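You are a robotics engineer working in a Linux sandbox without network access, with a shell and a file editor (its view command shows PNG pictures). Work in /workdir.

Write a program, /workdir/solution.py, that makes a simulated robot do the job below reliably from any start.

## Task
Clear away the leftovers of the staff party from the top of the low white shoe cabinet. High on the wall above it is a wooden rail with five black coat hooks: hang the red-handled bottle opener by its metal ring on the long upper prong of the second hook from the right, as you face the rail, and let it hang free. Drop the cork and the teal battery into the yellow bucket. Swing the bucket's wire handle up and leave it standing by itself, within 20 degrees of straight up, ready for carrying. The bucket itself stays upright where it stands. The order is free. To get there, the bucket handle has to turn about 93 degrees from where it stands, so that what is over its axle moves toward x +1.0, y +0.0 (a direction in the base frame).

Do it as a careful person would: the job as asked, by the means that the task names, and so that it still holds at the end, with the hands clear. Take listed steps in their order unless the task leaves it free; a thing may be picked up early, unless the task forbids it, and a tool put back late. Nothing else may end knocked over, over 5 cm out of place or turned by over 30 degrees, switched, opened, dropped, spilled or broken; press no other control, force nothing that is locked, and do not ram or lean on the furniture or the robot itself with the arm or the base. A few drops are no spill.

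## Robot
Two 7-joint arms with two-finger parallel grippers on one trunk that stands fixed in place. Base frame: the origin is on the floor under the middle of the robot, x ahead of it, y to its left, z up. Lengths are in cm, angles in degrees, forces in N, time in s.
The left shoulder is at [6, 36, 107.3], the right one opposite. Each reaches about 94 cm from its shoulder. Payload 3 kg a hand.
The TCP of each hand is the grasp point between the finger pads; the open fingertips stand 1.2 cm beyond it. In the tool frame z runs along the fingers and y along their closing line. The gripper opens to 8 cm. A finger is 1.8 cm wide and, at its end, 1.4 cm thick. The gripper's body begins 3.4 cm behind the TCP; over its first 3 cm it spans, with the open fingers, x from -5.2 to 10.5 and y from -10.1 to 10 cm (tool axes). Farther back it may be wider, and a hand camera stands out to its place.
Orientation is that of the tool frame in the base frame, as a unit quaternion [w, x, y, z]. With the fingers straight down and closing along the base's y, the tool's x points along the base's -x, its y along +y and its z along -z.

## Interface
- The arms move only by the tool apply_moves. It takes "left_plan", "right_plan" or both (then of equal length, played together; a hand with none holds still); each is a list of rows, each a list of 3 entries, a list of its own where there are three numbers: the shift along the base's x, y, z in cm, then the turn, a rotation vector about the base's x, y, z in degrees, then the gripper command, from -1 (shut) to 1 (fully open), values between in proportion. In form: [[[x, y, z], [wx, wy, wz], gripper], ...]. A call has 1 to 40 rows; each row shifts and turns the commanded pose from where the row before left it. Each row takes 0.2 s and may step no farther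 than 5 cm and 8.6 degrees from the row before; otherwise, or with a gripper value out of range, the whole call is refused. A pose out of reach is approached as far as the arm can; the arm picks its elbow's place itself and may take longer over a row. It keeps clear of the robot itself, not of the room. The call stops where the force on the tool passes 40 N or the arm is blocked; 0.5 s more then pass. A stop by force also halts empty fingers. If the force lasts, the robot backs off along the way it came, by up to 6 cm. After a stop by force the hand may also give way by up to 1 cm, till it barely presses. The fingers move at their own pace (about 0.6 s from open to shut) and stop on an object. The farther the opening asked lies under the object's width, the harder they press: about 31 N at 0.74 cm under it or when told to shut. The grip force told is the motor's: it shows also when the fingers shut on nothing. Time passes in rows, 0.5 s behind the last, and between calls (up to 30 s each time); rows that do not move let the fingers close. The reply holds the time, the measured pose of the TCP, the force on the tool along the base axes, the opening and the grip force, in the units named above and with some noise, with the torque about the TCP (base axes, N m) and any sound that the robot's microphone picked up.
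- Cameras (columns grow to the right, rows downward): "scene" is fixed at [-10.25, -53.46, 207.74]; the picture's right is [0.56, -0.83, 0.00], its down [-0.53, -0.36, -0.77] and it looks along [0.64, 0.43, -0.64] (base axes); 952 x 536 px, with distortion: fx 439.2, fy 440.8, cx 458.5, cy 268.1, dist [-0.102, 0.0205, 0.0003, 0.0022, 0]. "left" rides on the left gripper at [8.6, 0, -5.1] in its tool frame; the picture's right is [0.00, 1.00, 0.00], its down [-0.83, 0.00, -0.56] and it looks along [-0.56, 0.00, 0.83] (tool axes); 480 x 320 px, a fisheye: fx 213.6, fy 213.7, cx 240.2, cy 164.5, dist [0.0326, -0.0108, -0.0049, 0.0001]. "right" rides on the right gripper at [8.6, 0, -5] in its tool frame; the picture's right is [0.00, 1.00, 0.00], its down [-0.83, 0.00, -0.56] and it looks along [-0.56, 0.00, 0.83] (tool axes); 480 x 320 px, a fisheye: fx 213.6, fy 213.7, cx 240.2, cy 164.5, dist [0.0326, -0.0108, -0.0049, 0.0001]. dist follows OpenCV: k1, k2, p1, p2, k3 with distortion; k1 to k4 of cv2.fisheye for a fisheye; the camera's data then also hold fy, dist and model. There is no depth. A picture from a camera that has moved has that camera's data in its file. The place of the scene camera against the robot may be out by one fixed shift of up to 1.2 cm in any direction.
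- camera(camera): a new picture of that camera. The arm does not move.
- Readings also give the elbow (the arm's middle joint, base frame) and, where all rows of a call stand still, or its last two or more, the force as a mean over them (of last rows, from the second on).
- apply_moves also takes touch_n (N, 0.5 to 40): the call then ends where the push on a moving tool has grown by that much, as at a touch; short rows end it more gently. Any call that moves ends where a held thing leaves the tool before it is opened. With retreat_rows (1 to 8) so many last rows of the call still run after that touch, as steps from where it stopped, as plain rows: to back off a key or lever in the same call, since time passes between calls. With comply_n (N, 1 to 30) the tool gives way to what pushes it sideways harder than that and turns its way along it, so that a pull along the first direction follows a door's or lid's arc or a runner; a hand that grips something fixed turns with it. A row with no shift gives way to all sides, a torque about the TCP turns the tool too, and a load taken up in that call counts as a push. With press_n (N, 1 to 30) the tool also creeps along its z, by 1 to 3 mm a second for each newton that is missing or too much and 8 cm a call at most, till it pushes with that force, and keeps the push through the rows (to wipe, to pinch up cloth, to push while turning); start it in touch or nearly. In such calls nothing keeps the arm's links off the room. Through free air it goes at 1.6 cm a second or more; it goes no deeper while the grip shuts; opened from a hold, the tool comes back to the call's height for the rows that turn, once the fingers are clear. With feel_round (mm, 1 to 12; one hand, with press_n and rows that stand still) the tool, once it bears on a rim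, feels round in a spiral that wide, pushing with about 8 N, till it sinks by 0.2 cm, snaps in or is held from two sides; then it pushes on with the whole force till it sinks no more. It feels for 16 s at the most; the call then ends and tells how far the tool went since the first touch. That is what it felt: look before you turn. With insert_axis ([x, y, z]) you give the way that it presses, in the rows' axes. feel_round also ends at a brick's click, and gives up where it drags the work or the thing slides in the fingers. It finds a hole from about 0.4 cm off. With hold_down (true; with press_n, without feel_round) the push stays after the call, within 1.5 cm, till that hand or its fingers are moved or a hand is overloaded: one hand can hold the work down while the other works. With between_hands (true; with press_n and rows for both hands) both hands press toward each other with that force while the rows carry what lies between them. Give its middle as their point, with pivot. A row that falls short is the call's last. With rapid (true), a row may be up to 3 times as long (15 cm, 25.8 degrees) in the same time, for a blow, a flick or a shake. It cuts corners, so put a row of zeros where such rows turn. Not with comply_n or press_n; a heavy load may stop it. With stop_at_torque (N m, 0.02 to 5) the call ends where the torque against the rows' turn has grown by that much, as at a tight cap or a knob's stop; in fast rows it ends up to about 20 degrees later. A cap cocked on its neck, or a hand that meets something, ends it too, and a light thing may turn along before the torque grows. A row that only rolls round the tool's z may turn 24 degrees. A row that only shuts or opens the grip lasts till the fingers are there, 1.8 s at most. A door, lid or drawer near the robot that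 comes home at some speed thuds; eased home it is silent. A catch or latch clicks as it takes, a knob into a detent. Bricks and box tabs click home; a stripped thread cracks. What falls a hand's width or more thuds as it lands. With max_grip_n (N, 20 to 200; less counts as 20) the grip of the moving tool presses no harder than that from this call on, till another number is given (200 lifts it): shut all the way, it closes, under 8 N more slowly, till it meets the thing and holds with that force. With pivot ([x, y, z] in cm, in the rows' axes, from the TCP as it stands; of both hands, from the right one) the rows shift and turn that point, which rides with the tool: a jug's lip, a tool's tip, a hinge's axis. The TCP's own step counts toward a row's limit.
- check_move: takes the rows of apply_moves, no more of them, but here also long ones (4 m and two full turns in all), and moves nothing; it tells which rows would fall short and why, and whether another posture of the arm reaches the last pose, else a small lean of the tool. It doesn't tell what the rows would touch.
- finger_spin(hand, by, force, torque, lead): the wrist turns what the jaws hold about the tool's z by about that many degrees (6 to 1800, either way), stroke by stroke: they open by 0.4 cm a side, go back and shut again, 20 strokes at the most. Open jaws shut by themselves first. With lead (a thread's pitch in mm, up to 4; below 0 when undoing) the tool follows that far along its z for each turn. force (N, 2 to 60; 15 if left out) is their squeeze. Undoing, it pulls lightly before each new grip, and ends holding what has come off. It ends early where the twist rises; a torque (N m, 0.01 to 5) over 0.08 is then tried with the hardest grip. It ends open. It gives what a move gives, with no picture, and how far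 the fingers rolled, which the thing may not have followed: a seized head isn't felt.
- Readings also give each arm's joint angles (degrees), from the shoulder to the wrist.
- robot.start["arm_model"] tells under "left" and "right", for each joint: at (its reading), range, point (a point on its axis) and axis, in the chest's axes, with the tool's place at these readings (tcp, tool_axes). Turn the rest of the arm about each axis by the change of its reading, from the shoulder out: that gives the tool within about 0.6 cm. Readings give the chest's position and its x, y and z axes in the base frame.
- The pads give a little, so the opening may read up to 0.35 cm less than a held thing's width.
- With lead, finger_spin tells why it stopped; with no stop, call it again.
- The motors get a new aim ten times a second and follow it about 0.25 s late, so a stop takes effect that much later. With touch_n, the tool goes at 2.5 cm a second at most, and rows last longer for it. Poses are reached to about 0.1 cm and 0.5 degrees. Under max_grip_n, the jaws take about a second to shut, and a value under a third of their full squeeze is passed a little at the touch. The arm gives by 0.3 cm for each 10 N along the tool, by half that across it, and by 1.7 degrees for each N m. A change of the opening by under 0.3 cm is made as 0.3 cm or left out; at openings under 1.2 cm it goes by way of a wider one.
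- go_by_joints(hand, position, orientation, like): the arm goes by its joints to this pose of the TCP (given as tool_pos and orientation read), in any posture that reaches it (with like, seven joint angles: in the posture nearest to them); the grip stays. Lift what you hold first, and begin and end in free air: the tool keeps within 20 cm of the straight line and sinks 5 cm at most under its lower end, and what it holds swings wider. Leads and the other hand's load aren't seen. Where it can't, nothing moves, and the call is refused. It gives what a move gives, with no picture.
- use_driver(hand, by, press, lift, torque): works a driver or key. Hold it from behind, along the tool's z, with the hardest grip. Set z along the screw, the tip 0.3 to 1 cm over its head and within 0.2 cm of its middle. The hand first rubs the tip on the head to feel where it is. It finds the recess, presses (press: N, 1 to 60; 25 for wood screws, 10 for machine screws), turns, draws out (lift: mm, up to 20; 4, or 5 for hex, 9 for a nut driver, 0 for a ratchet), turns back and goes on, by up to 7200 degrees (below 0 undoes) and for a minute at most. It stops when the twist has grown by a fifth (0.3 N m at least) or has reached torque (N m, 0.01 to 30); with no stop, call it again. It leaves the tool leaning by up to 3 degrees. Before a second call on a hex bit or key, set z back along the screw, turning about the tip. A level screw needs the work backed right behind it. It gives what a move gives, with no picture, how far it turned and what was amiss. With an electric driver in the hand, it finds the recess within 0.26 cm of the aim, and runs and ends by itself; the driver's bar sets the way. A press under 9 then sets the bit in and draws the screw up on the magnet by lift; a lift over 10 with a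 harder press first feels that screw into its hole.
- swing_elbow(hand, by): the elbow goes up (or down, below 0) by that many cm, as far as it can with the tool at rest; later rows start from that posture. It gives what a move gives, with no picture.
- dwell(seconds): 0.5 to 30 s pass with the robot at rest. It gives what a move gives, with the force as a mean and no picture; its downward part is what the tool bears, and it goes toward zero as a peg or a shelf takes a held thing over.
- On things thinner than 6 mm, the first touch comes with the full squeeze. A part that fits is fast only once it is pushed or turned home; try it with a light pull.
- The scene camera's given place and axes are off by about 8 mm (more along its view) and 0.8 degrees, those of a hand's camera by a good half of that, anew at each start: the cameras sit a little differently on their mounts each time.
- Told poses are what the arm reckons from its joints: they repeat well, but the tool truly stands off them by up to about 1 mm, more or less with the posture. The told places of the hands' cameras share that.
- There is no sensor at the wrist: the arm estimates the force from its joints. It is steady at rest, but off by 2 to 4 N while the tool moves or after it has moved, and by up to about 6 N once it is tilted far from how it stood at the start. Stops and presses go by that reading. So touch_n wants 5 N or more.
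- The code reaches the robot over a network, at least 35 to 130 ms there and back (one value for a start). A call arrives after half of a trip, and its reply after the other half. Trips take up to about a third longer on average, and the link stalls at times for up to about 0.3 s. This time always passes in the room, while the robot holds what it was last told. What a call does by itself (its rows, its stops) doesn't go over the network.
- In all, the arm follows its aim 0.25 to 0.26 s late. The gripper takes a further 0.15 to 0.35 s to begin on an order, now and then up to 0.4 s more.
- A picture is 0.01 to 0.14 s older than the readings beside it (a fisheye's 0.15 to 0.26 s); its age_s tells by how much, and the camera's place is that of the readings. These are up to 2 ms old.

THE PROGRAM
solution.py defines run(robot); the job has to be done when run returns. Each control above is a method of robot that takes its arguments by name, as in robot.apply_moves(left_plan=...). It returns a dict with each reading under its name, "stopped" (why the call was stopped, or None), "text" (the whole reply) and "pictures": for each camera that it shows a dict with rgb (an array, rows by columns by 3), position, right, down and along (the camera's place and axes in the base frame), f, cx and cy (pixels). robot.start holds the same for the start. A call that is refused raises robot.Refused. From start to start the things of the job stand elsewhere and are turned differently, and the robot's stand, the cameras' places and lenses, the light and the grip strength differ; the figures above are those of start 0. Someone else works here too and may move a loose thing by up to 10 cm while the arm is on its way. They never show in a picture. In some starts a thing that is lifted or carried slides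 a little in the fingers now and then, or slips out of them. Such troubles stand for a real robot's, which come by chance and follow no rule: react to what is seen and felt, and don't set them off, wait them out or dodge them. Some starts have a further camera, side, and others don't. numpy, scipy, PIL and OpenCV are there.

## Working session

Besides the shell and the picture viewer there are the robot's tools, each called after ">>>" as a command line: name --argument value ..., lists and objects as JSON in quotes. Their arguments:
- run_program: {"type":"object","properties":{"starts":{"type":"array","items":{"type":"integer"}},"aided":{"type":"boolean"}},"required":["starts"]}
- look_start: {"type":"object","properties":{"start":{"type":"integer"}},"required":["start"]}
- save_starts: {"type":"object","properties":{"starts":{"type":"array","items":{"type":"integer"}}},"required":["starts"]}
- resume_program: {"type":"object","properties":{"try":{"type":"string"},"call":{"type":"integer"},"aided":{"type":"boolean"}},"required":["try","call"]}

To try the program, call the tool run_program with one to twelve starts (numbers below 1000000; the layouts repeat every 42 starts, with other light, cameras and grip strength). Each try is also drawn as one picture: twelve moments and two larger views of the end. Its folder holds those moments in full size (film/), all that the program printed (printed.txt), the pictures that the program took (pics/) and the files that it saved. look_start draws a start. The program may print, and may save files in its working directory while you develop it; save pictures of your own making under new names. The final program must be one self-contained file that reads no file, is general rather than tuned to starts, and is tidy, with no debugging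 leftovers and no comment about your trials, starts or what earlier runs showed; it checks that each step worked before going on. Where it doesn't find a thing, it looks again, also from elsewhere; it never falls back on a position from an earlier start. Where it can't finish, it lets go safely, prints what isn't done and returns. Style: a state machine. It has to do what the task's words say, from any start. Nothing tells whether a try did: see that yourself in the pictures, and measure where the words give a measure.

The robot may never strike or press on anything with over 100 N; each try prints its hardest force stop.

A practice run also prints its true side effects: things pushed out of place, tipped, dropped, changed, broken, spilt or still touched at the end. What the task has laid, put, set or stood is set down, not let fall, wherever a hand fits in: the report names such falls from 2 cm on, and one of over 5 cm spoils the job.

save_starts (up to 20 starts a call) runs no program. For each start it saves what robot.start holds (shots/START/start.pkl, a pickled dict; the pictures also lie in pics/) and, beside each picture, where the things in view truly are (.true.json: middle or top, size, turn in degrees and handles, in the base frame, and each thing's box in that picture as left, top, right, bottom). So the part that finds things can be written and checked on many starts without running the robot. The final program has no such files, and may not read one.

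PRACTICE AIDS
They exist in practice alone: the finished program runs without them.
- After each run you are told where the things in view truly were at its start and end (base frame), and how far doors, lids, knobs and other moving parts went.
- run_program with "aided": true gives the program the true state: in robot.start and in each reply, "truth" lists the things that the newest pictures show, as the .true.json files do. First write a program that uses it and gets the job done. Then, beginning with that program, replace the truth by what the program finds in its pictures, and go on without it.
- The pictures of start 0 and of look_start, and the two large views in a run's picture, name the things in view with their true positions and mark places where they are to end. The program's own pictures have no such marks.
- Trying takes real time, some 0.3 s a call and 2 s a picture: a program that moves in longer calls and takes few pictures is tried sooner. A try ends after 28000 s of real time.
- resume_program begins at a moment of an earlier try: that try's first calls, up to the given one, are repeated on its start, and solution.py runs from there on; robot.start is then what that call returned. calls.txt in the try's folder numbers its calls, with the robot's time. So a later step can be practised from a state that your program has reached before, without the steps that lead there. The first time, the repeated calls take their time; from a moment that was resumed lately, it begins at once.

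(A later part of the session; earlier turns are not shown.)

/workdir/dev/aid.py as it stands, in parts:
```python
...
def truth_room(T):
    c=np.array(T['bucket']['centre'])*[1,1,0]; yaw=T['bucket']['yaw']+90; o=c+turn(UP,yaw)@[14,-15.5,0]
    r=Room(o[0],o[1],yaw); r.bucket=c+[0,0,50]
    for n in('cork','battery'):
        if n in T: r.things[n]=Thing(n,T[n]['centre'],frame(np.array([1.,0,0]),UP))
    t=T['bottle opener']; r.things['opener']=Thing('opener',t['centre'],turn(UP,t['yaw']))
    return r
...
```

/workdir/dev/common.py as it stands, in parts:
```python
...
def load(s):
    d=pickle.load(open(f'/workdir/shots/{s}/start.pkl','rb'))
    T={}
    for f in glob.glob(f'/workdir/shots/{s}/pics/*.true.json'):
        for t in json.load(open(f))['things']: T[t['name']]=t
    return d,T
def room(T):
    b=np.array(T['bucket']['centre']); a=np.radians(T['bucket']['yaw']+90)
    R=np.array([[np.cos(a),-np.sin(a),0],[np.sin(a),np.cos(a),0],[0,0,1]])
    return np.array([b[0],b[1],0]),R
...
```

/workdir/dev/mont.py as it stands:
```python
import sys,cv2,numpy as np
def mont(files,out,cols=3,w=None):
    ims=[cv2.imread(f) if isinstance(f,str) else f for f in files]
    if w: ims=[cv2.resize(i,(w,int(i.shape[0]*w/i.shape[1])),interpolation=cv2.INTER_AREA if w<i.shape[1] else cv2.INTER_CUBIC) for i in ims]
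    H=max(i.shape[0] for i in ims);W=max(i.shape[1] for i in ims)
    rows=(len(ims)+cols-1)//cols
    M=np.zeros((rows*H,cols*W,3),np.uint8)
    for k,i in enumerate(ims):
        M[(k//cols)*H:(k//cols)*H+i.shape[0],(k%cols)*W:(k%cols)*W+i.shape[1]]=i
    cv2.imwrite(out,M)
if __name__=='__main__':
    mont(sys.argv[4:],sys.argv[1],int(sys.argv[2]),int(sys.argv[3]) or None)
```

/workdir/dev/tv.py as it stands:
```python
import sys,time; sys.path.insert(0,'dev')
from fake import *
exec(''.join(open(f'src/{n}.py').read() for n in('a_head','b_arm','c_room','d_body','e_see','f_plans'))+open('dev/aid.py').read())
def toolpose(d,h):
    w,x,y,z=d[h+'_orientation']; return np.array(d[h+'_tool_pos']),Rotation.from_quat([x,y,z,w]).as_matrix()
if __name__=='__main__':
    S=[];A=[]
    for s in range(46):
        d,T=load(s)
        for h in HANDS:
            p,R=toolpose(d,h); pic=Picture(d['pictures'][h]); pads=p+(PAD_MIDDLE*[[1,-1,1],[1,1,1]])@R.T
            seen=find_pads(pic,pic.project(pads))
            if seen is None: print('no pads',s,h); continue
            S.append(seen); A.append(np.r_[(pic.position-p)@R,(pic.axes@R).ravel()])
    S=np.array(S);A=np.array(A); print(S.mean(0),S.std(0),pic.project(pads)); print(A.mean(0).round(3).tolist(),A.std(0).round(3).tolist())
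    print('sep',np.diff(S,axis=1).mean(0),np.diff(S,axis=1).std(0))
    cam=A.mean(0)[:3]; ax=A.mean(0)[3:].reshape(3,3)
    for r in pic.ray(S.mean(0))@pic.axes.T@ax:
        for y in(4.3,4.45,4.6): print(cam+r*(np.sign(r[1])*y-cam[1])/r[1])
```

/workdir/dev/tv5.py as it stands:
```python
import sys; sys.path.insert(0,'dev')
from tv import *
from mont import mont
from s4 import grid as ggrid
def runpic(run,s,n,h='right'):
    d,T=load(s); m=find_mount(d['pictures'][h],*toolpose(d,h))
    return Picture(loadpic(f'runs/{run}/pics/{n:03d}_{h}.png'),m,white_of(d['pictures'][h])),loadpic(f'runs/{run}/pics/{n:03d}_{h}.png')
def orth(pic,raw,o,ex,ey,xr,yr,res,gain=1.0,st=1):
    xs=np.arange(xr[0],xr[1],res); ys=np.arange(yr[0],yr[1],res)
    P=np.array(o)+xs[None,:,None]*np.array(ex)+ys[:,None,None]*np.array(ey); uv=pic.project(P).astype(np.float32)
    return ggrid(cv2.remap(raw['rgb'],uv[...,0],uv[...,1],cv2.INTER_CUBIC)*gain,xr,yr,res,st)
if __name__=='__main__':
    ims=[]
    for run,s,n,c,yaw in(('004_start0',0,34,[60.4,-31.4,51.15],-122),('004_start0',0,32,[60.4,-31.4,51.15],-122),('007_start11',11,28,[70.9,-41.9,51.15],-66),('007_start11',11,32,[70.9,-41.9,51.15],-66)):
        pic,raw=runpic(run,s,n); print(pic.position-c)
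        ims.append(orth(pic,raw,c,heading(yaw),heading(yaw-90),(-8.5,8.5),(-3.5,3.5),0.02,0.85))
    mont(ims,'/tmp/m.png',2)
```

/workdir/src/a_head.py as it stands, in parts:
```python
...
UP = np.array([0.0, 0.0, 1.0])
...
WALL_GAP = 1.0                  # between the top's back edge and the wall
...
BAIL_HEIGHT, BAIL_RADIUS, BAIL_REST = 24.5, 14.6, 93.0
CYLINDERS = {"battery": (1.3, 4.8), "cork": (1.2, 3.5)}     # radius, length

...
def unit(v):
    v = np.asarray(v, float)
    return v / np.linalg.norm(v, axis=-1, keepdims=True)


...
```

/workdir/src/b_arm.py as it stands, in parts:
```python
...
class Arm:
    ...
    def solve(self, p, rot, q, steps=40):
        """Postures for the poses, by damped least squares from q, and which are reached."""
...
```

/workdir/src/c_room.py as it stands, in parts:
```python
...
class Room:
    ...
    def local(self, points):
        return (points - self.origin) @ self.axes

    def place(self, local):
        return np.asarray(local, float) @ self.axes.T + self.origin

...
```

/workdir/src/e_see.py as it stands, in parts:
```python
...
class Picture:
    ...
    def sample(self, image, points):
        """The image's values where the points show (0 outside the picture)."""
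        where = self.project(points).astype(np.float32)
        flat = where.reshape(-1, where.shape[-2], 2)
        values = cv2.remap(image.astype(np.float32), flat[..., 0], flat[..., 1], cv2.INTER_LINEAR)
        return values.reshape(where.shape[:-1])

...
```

View /tmp/m.png

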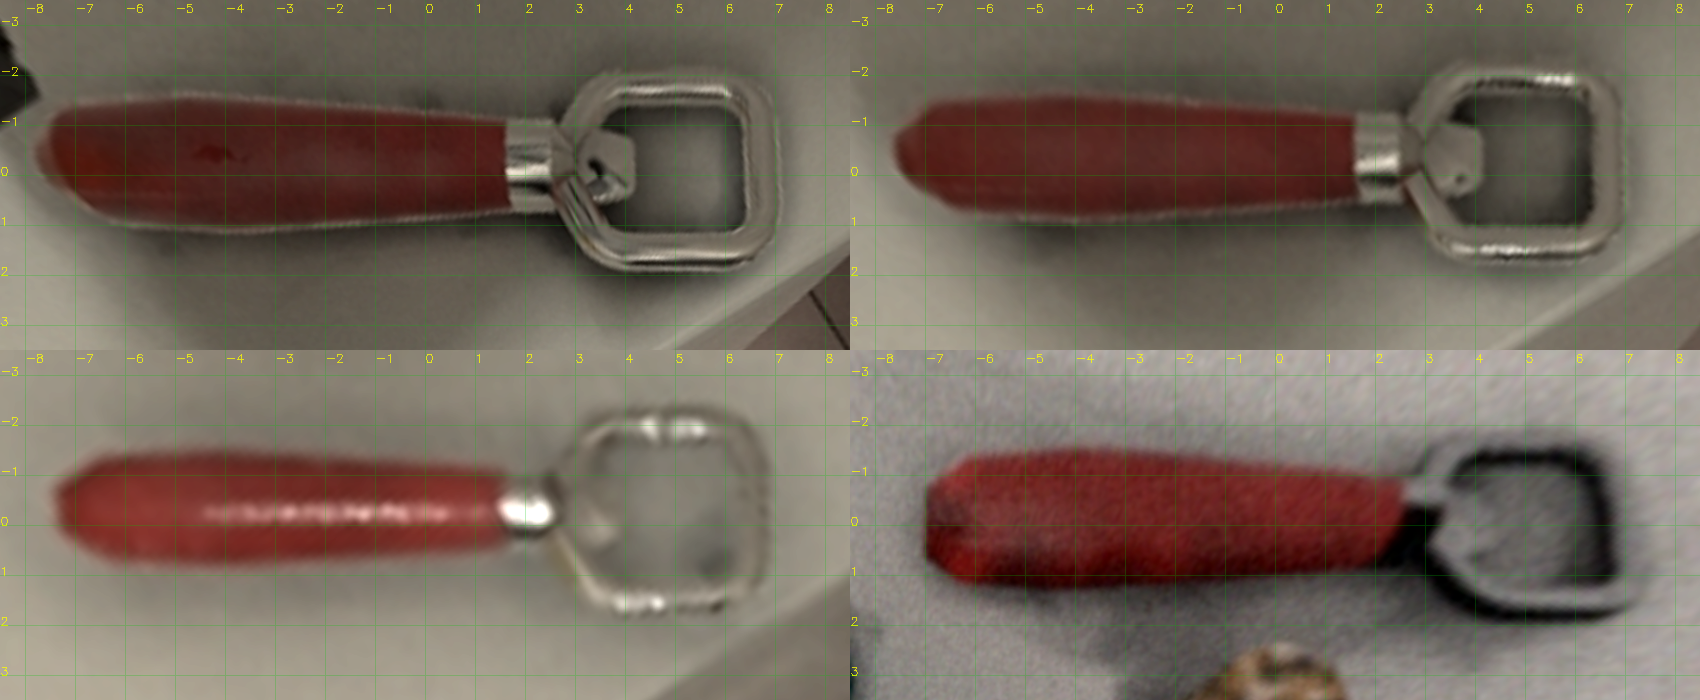

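```bash
cd /workdir; export OMP_NUM_THREADS=1 OPENBLAS_NUM_THREADS=1
python3 dev/mont.py /tmp/m.png 3 640 runs/004_start0/pics/0{03,06,08,10,13}_right.png; python3 - <<'E'
import json,numpy as np
for n in(3,6,8,10,13):
    j=json.load(open(f'/workdir/runs/004_start0/pics/{n:03d}_right.json')); print(n,np.round(j['position'],1),np.round(j['along'],2),np.round(j['down'],2))
E
```

```text
3 [ 52.1 -24.  149.8] [ 0.87 -0.    0.48] [-0.48 -0.    0.87]
6 [ 62. -24. 152.] [ 0.8 -0.   0.6] [-0.6 -0.   0.8]
8 [ 65.9 -24.  155. ] [0.8  0.   0.59] [-0.59  0.    0.8 ]
10 [ 68.1 -33.9 154.9] [0.63 0.54 0.56] [-0.42 -0.37  0.83]
13 [ 67.4 -15.6 155. ] [ 0.69 -0.47  0.55] [-0.45  0.31  0.84]
```

View /tmp/m.png

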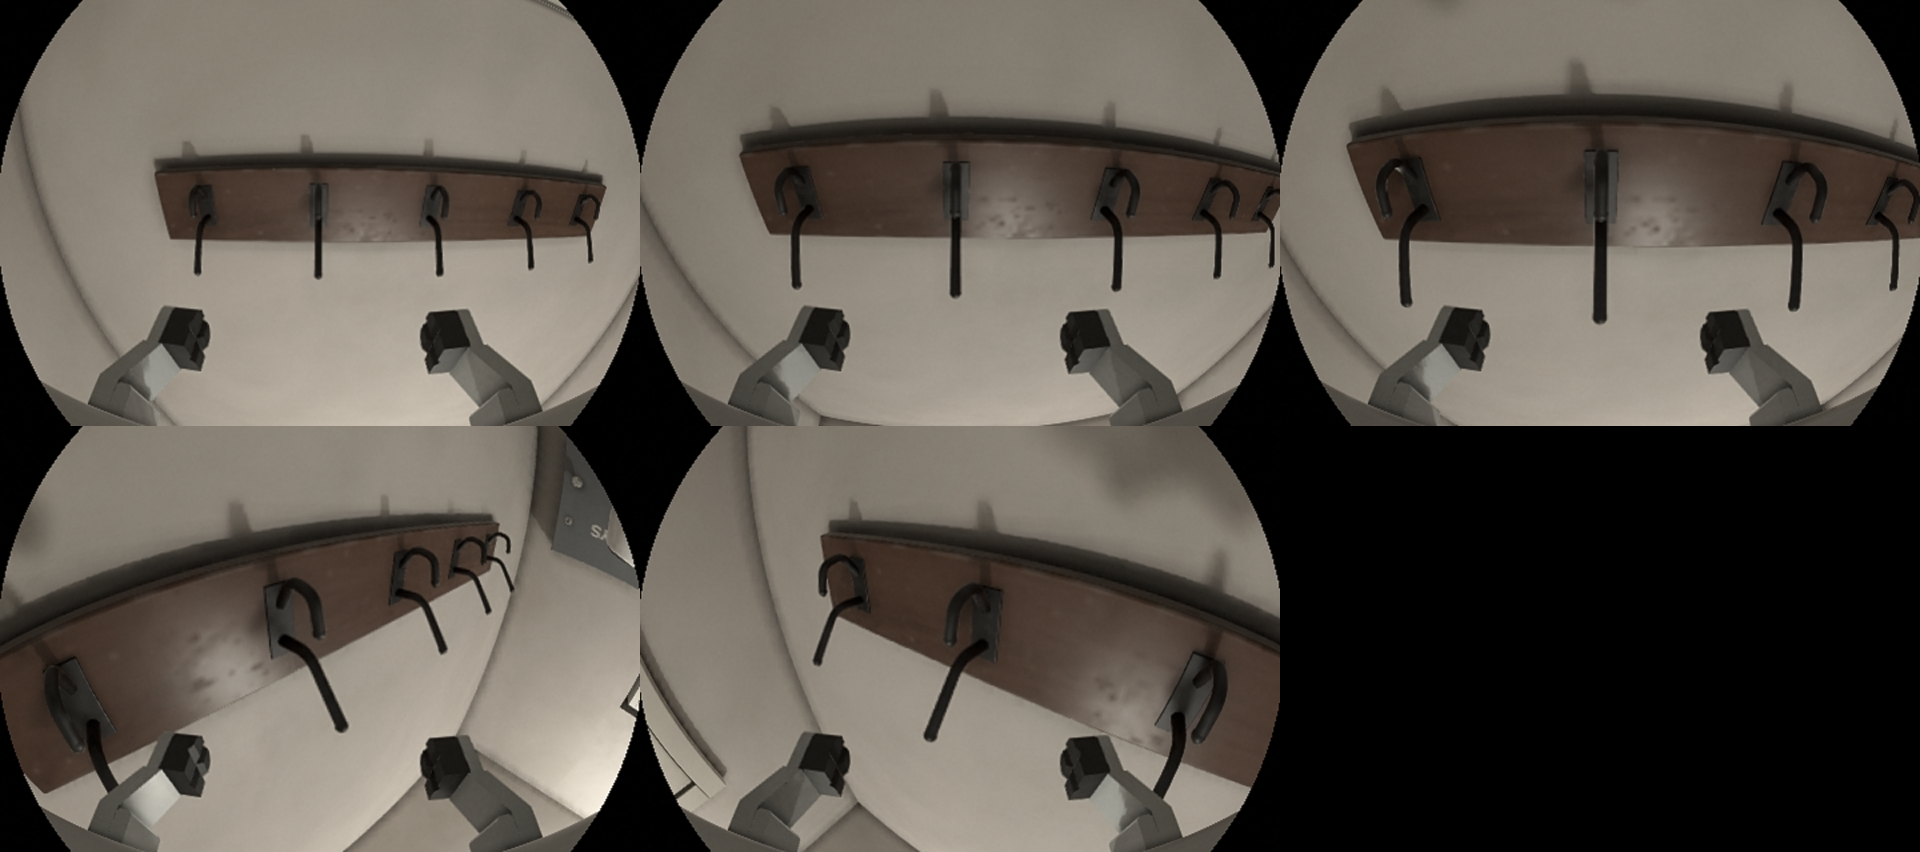

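```bash
cd /workdir; export OMP_NUM_THREADS=1 OPENBLAS_NUM_THREADS=1
cat >> src/e_see.py <<'E'
def prong_tips(picture, room):
    """Where the black prongs that stand out against the wall end, on the plane of their tips."""
    cell = 0.08
    v, z = np.meshgrid(np.arange(-55, 55, cell), np.arange(picture.position[2], picture.position[2] + 45, cell))
    plane = room.place(np.stack([np.full_like(v, WALL_GAP - PRONG_STANDOFF), v, z], -1))
    grey, valid = picture.sample(picture.grey, plane), picture.sample(picture.inside, plane) > 0.99
    wall = cv2.morphologyEx(grey, cv2.MORPH_CLOSE, np.ones((1, int(2.4 / cell)), np.uint8))
    bars = (grey < 0.62 * wall) & (wall > 0.55 * np.median(grey[valid]))
    count, labels, stats, _ = cv2.connectedComponentsWithStats(bars.astype(np.uint8))
    tips = []
    for i, (_, bottom, _, height, _) in enumerate(stats):
        if i and height * cell > 1.2:
            row = bottom + height - 1 - int(PRONG_RADIUS / cell)
            column = int(np.flatnonzero(labels[row] == i).mean() + 0.5)
            beyond = np.s_[row + 10:row + 18, max(column - 8, 0):column + 9]
            if valid[beyond].size and valid[beyond].all() and grey[beyond].min() > 0.65 * wall[row, column]:
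                tips.append(plane[row, column])
    return np.reshape(tips, (-1, 3))


def row_of_five(tips, room):
    """The five tips that stand evenly in a level row, from right to left, or None."""
    for tip in tips:
        row = tips[np.abs(tips[:, 2] - tip[2]) < 1.5]
        row = row[np.argsort(room.local(row)[:, 1])]
        if len(row) == 5 and np.ptp(np.linalg.norm(np.diff(row, axis=0), axis=1)) < 2:
            return row
    return None


def crossing(sights):
    """The point nearest to the lines of sight (pairs of points) and its worst distance from one."""
    eyes, targets = np.array(sights).transpose(1, 0, 2)
    ways = unit(targets - eyes)
    across = np.eye(3) - ways[:, :, None] * ways[:, None]
    point = np.linalg.solve(across.sum(0), np.einsum("nij,nj->i", across, eyes))
    return point, np.linalg.norm(np.einsum("nij,nj->ni", across, point - eyes), axis=1).max()


E
sed -i 's/^CYLINDERS = /PRONG_STANDOFF, PRONG_RADIUS = 8.3, 0.38\nCYLINDERS = /' src/a_head.py
cat > dev/tv7.py <<'E'
import sys; sys.path.insert(0,'dev')
from tv5 import *
d,T=load(0); r=truth_room(T); S=[]
for n in(3,6,8,10,13):
    pic,raw=runpic('004_start0',0,n); t0=time.time(); tips=prong_tips(pic,r); print(n,time.time()-t0,r.local(tips).round(2).tolist(),row_of_five(tips,r) is not None)
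    t=tips[np.argmin(np.linalg.norm(r.local(tips)-[-7.3,-13.5,170],axis=1))]; S.append((pic.position,t))
tip,e=crossing(S); print(r.local(tip),e,r.local(crossing(S[2:])[0]),crossing(S[2:])[1])
ims=[orth(*runpic('004_start0',0,n),tip,r.ahead,-UP,(-3,10),(-3,12),0.02) for n in(10,13)]
mont(ims,'/tmp/m.png',2)
E
python3 dev/tv7.py
```

```text
3 0.30931687355041504 [[-7.3, -13.64, 170.51], [-7.3, 0.52, 170.51], [-7.3, 14.6, 170.43], [-7.3, 28.6, 170.35], [-7.3, -27.8, 170.51], [-7.3, 5.0, 192.03]] True
6 0.20615172386169434 [[-7.3, -27.96, 170.32], [-7.3, -13.72, 170.32], [-7.3, 0.36, 170.32], [-7.3, 14.36, 170.32], [-7.3, 1.08, 187.44]] False
8 0.20019054412841797 [[-7.3, -13.24, 170.96], [-7.3, -27.8, 170.88], [-7.3, 1.4, 171.04], [-7.3, 16.2, 171.12], [-7.3, -2.84, 180.16]] False
10 0.20263123512268066 [[-7.3, 15.56, 161.61], [-7.3, 23.48, 168.17], [-7.3, -13.64, 170.09], [-7.3, 0.04, 169.93], [-7.3, 13.32, 169.77], [-7.3, -23.64, 167.61]] False
13 0.20290350914001465 [[-7.3, -23.16, 162.09], [-7.3, -28.52, 170.73], [-7.3, -13.88, 170.65], [-7.3, -4.04, 168.89]] False
[ -7.48 -13.57 170.26] 0.40276524557741333 [ -7.5  -13.49 170.25] 0.3318067277930906
```

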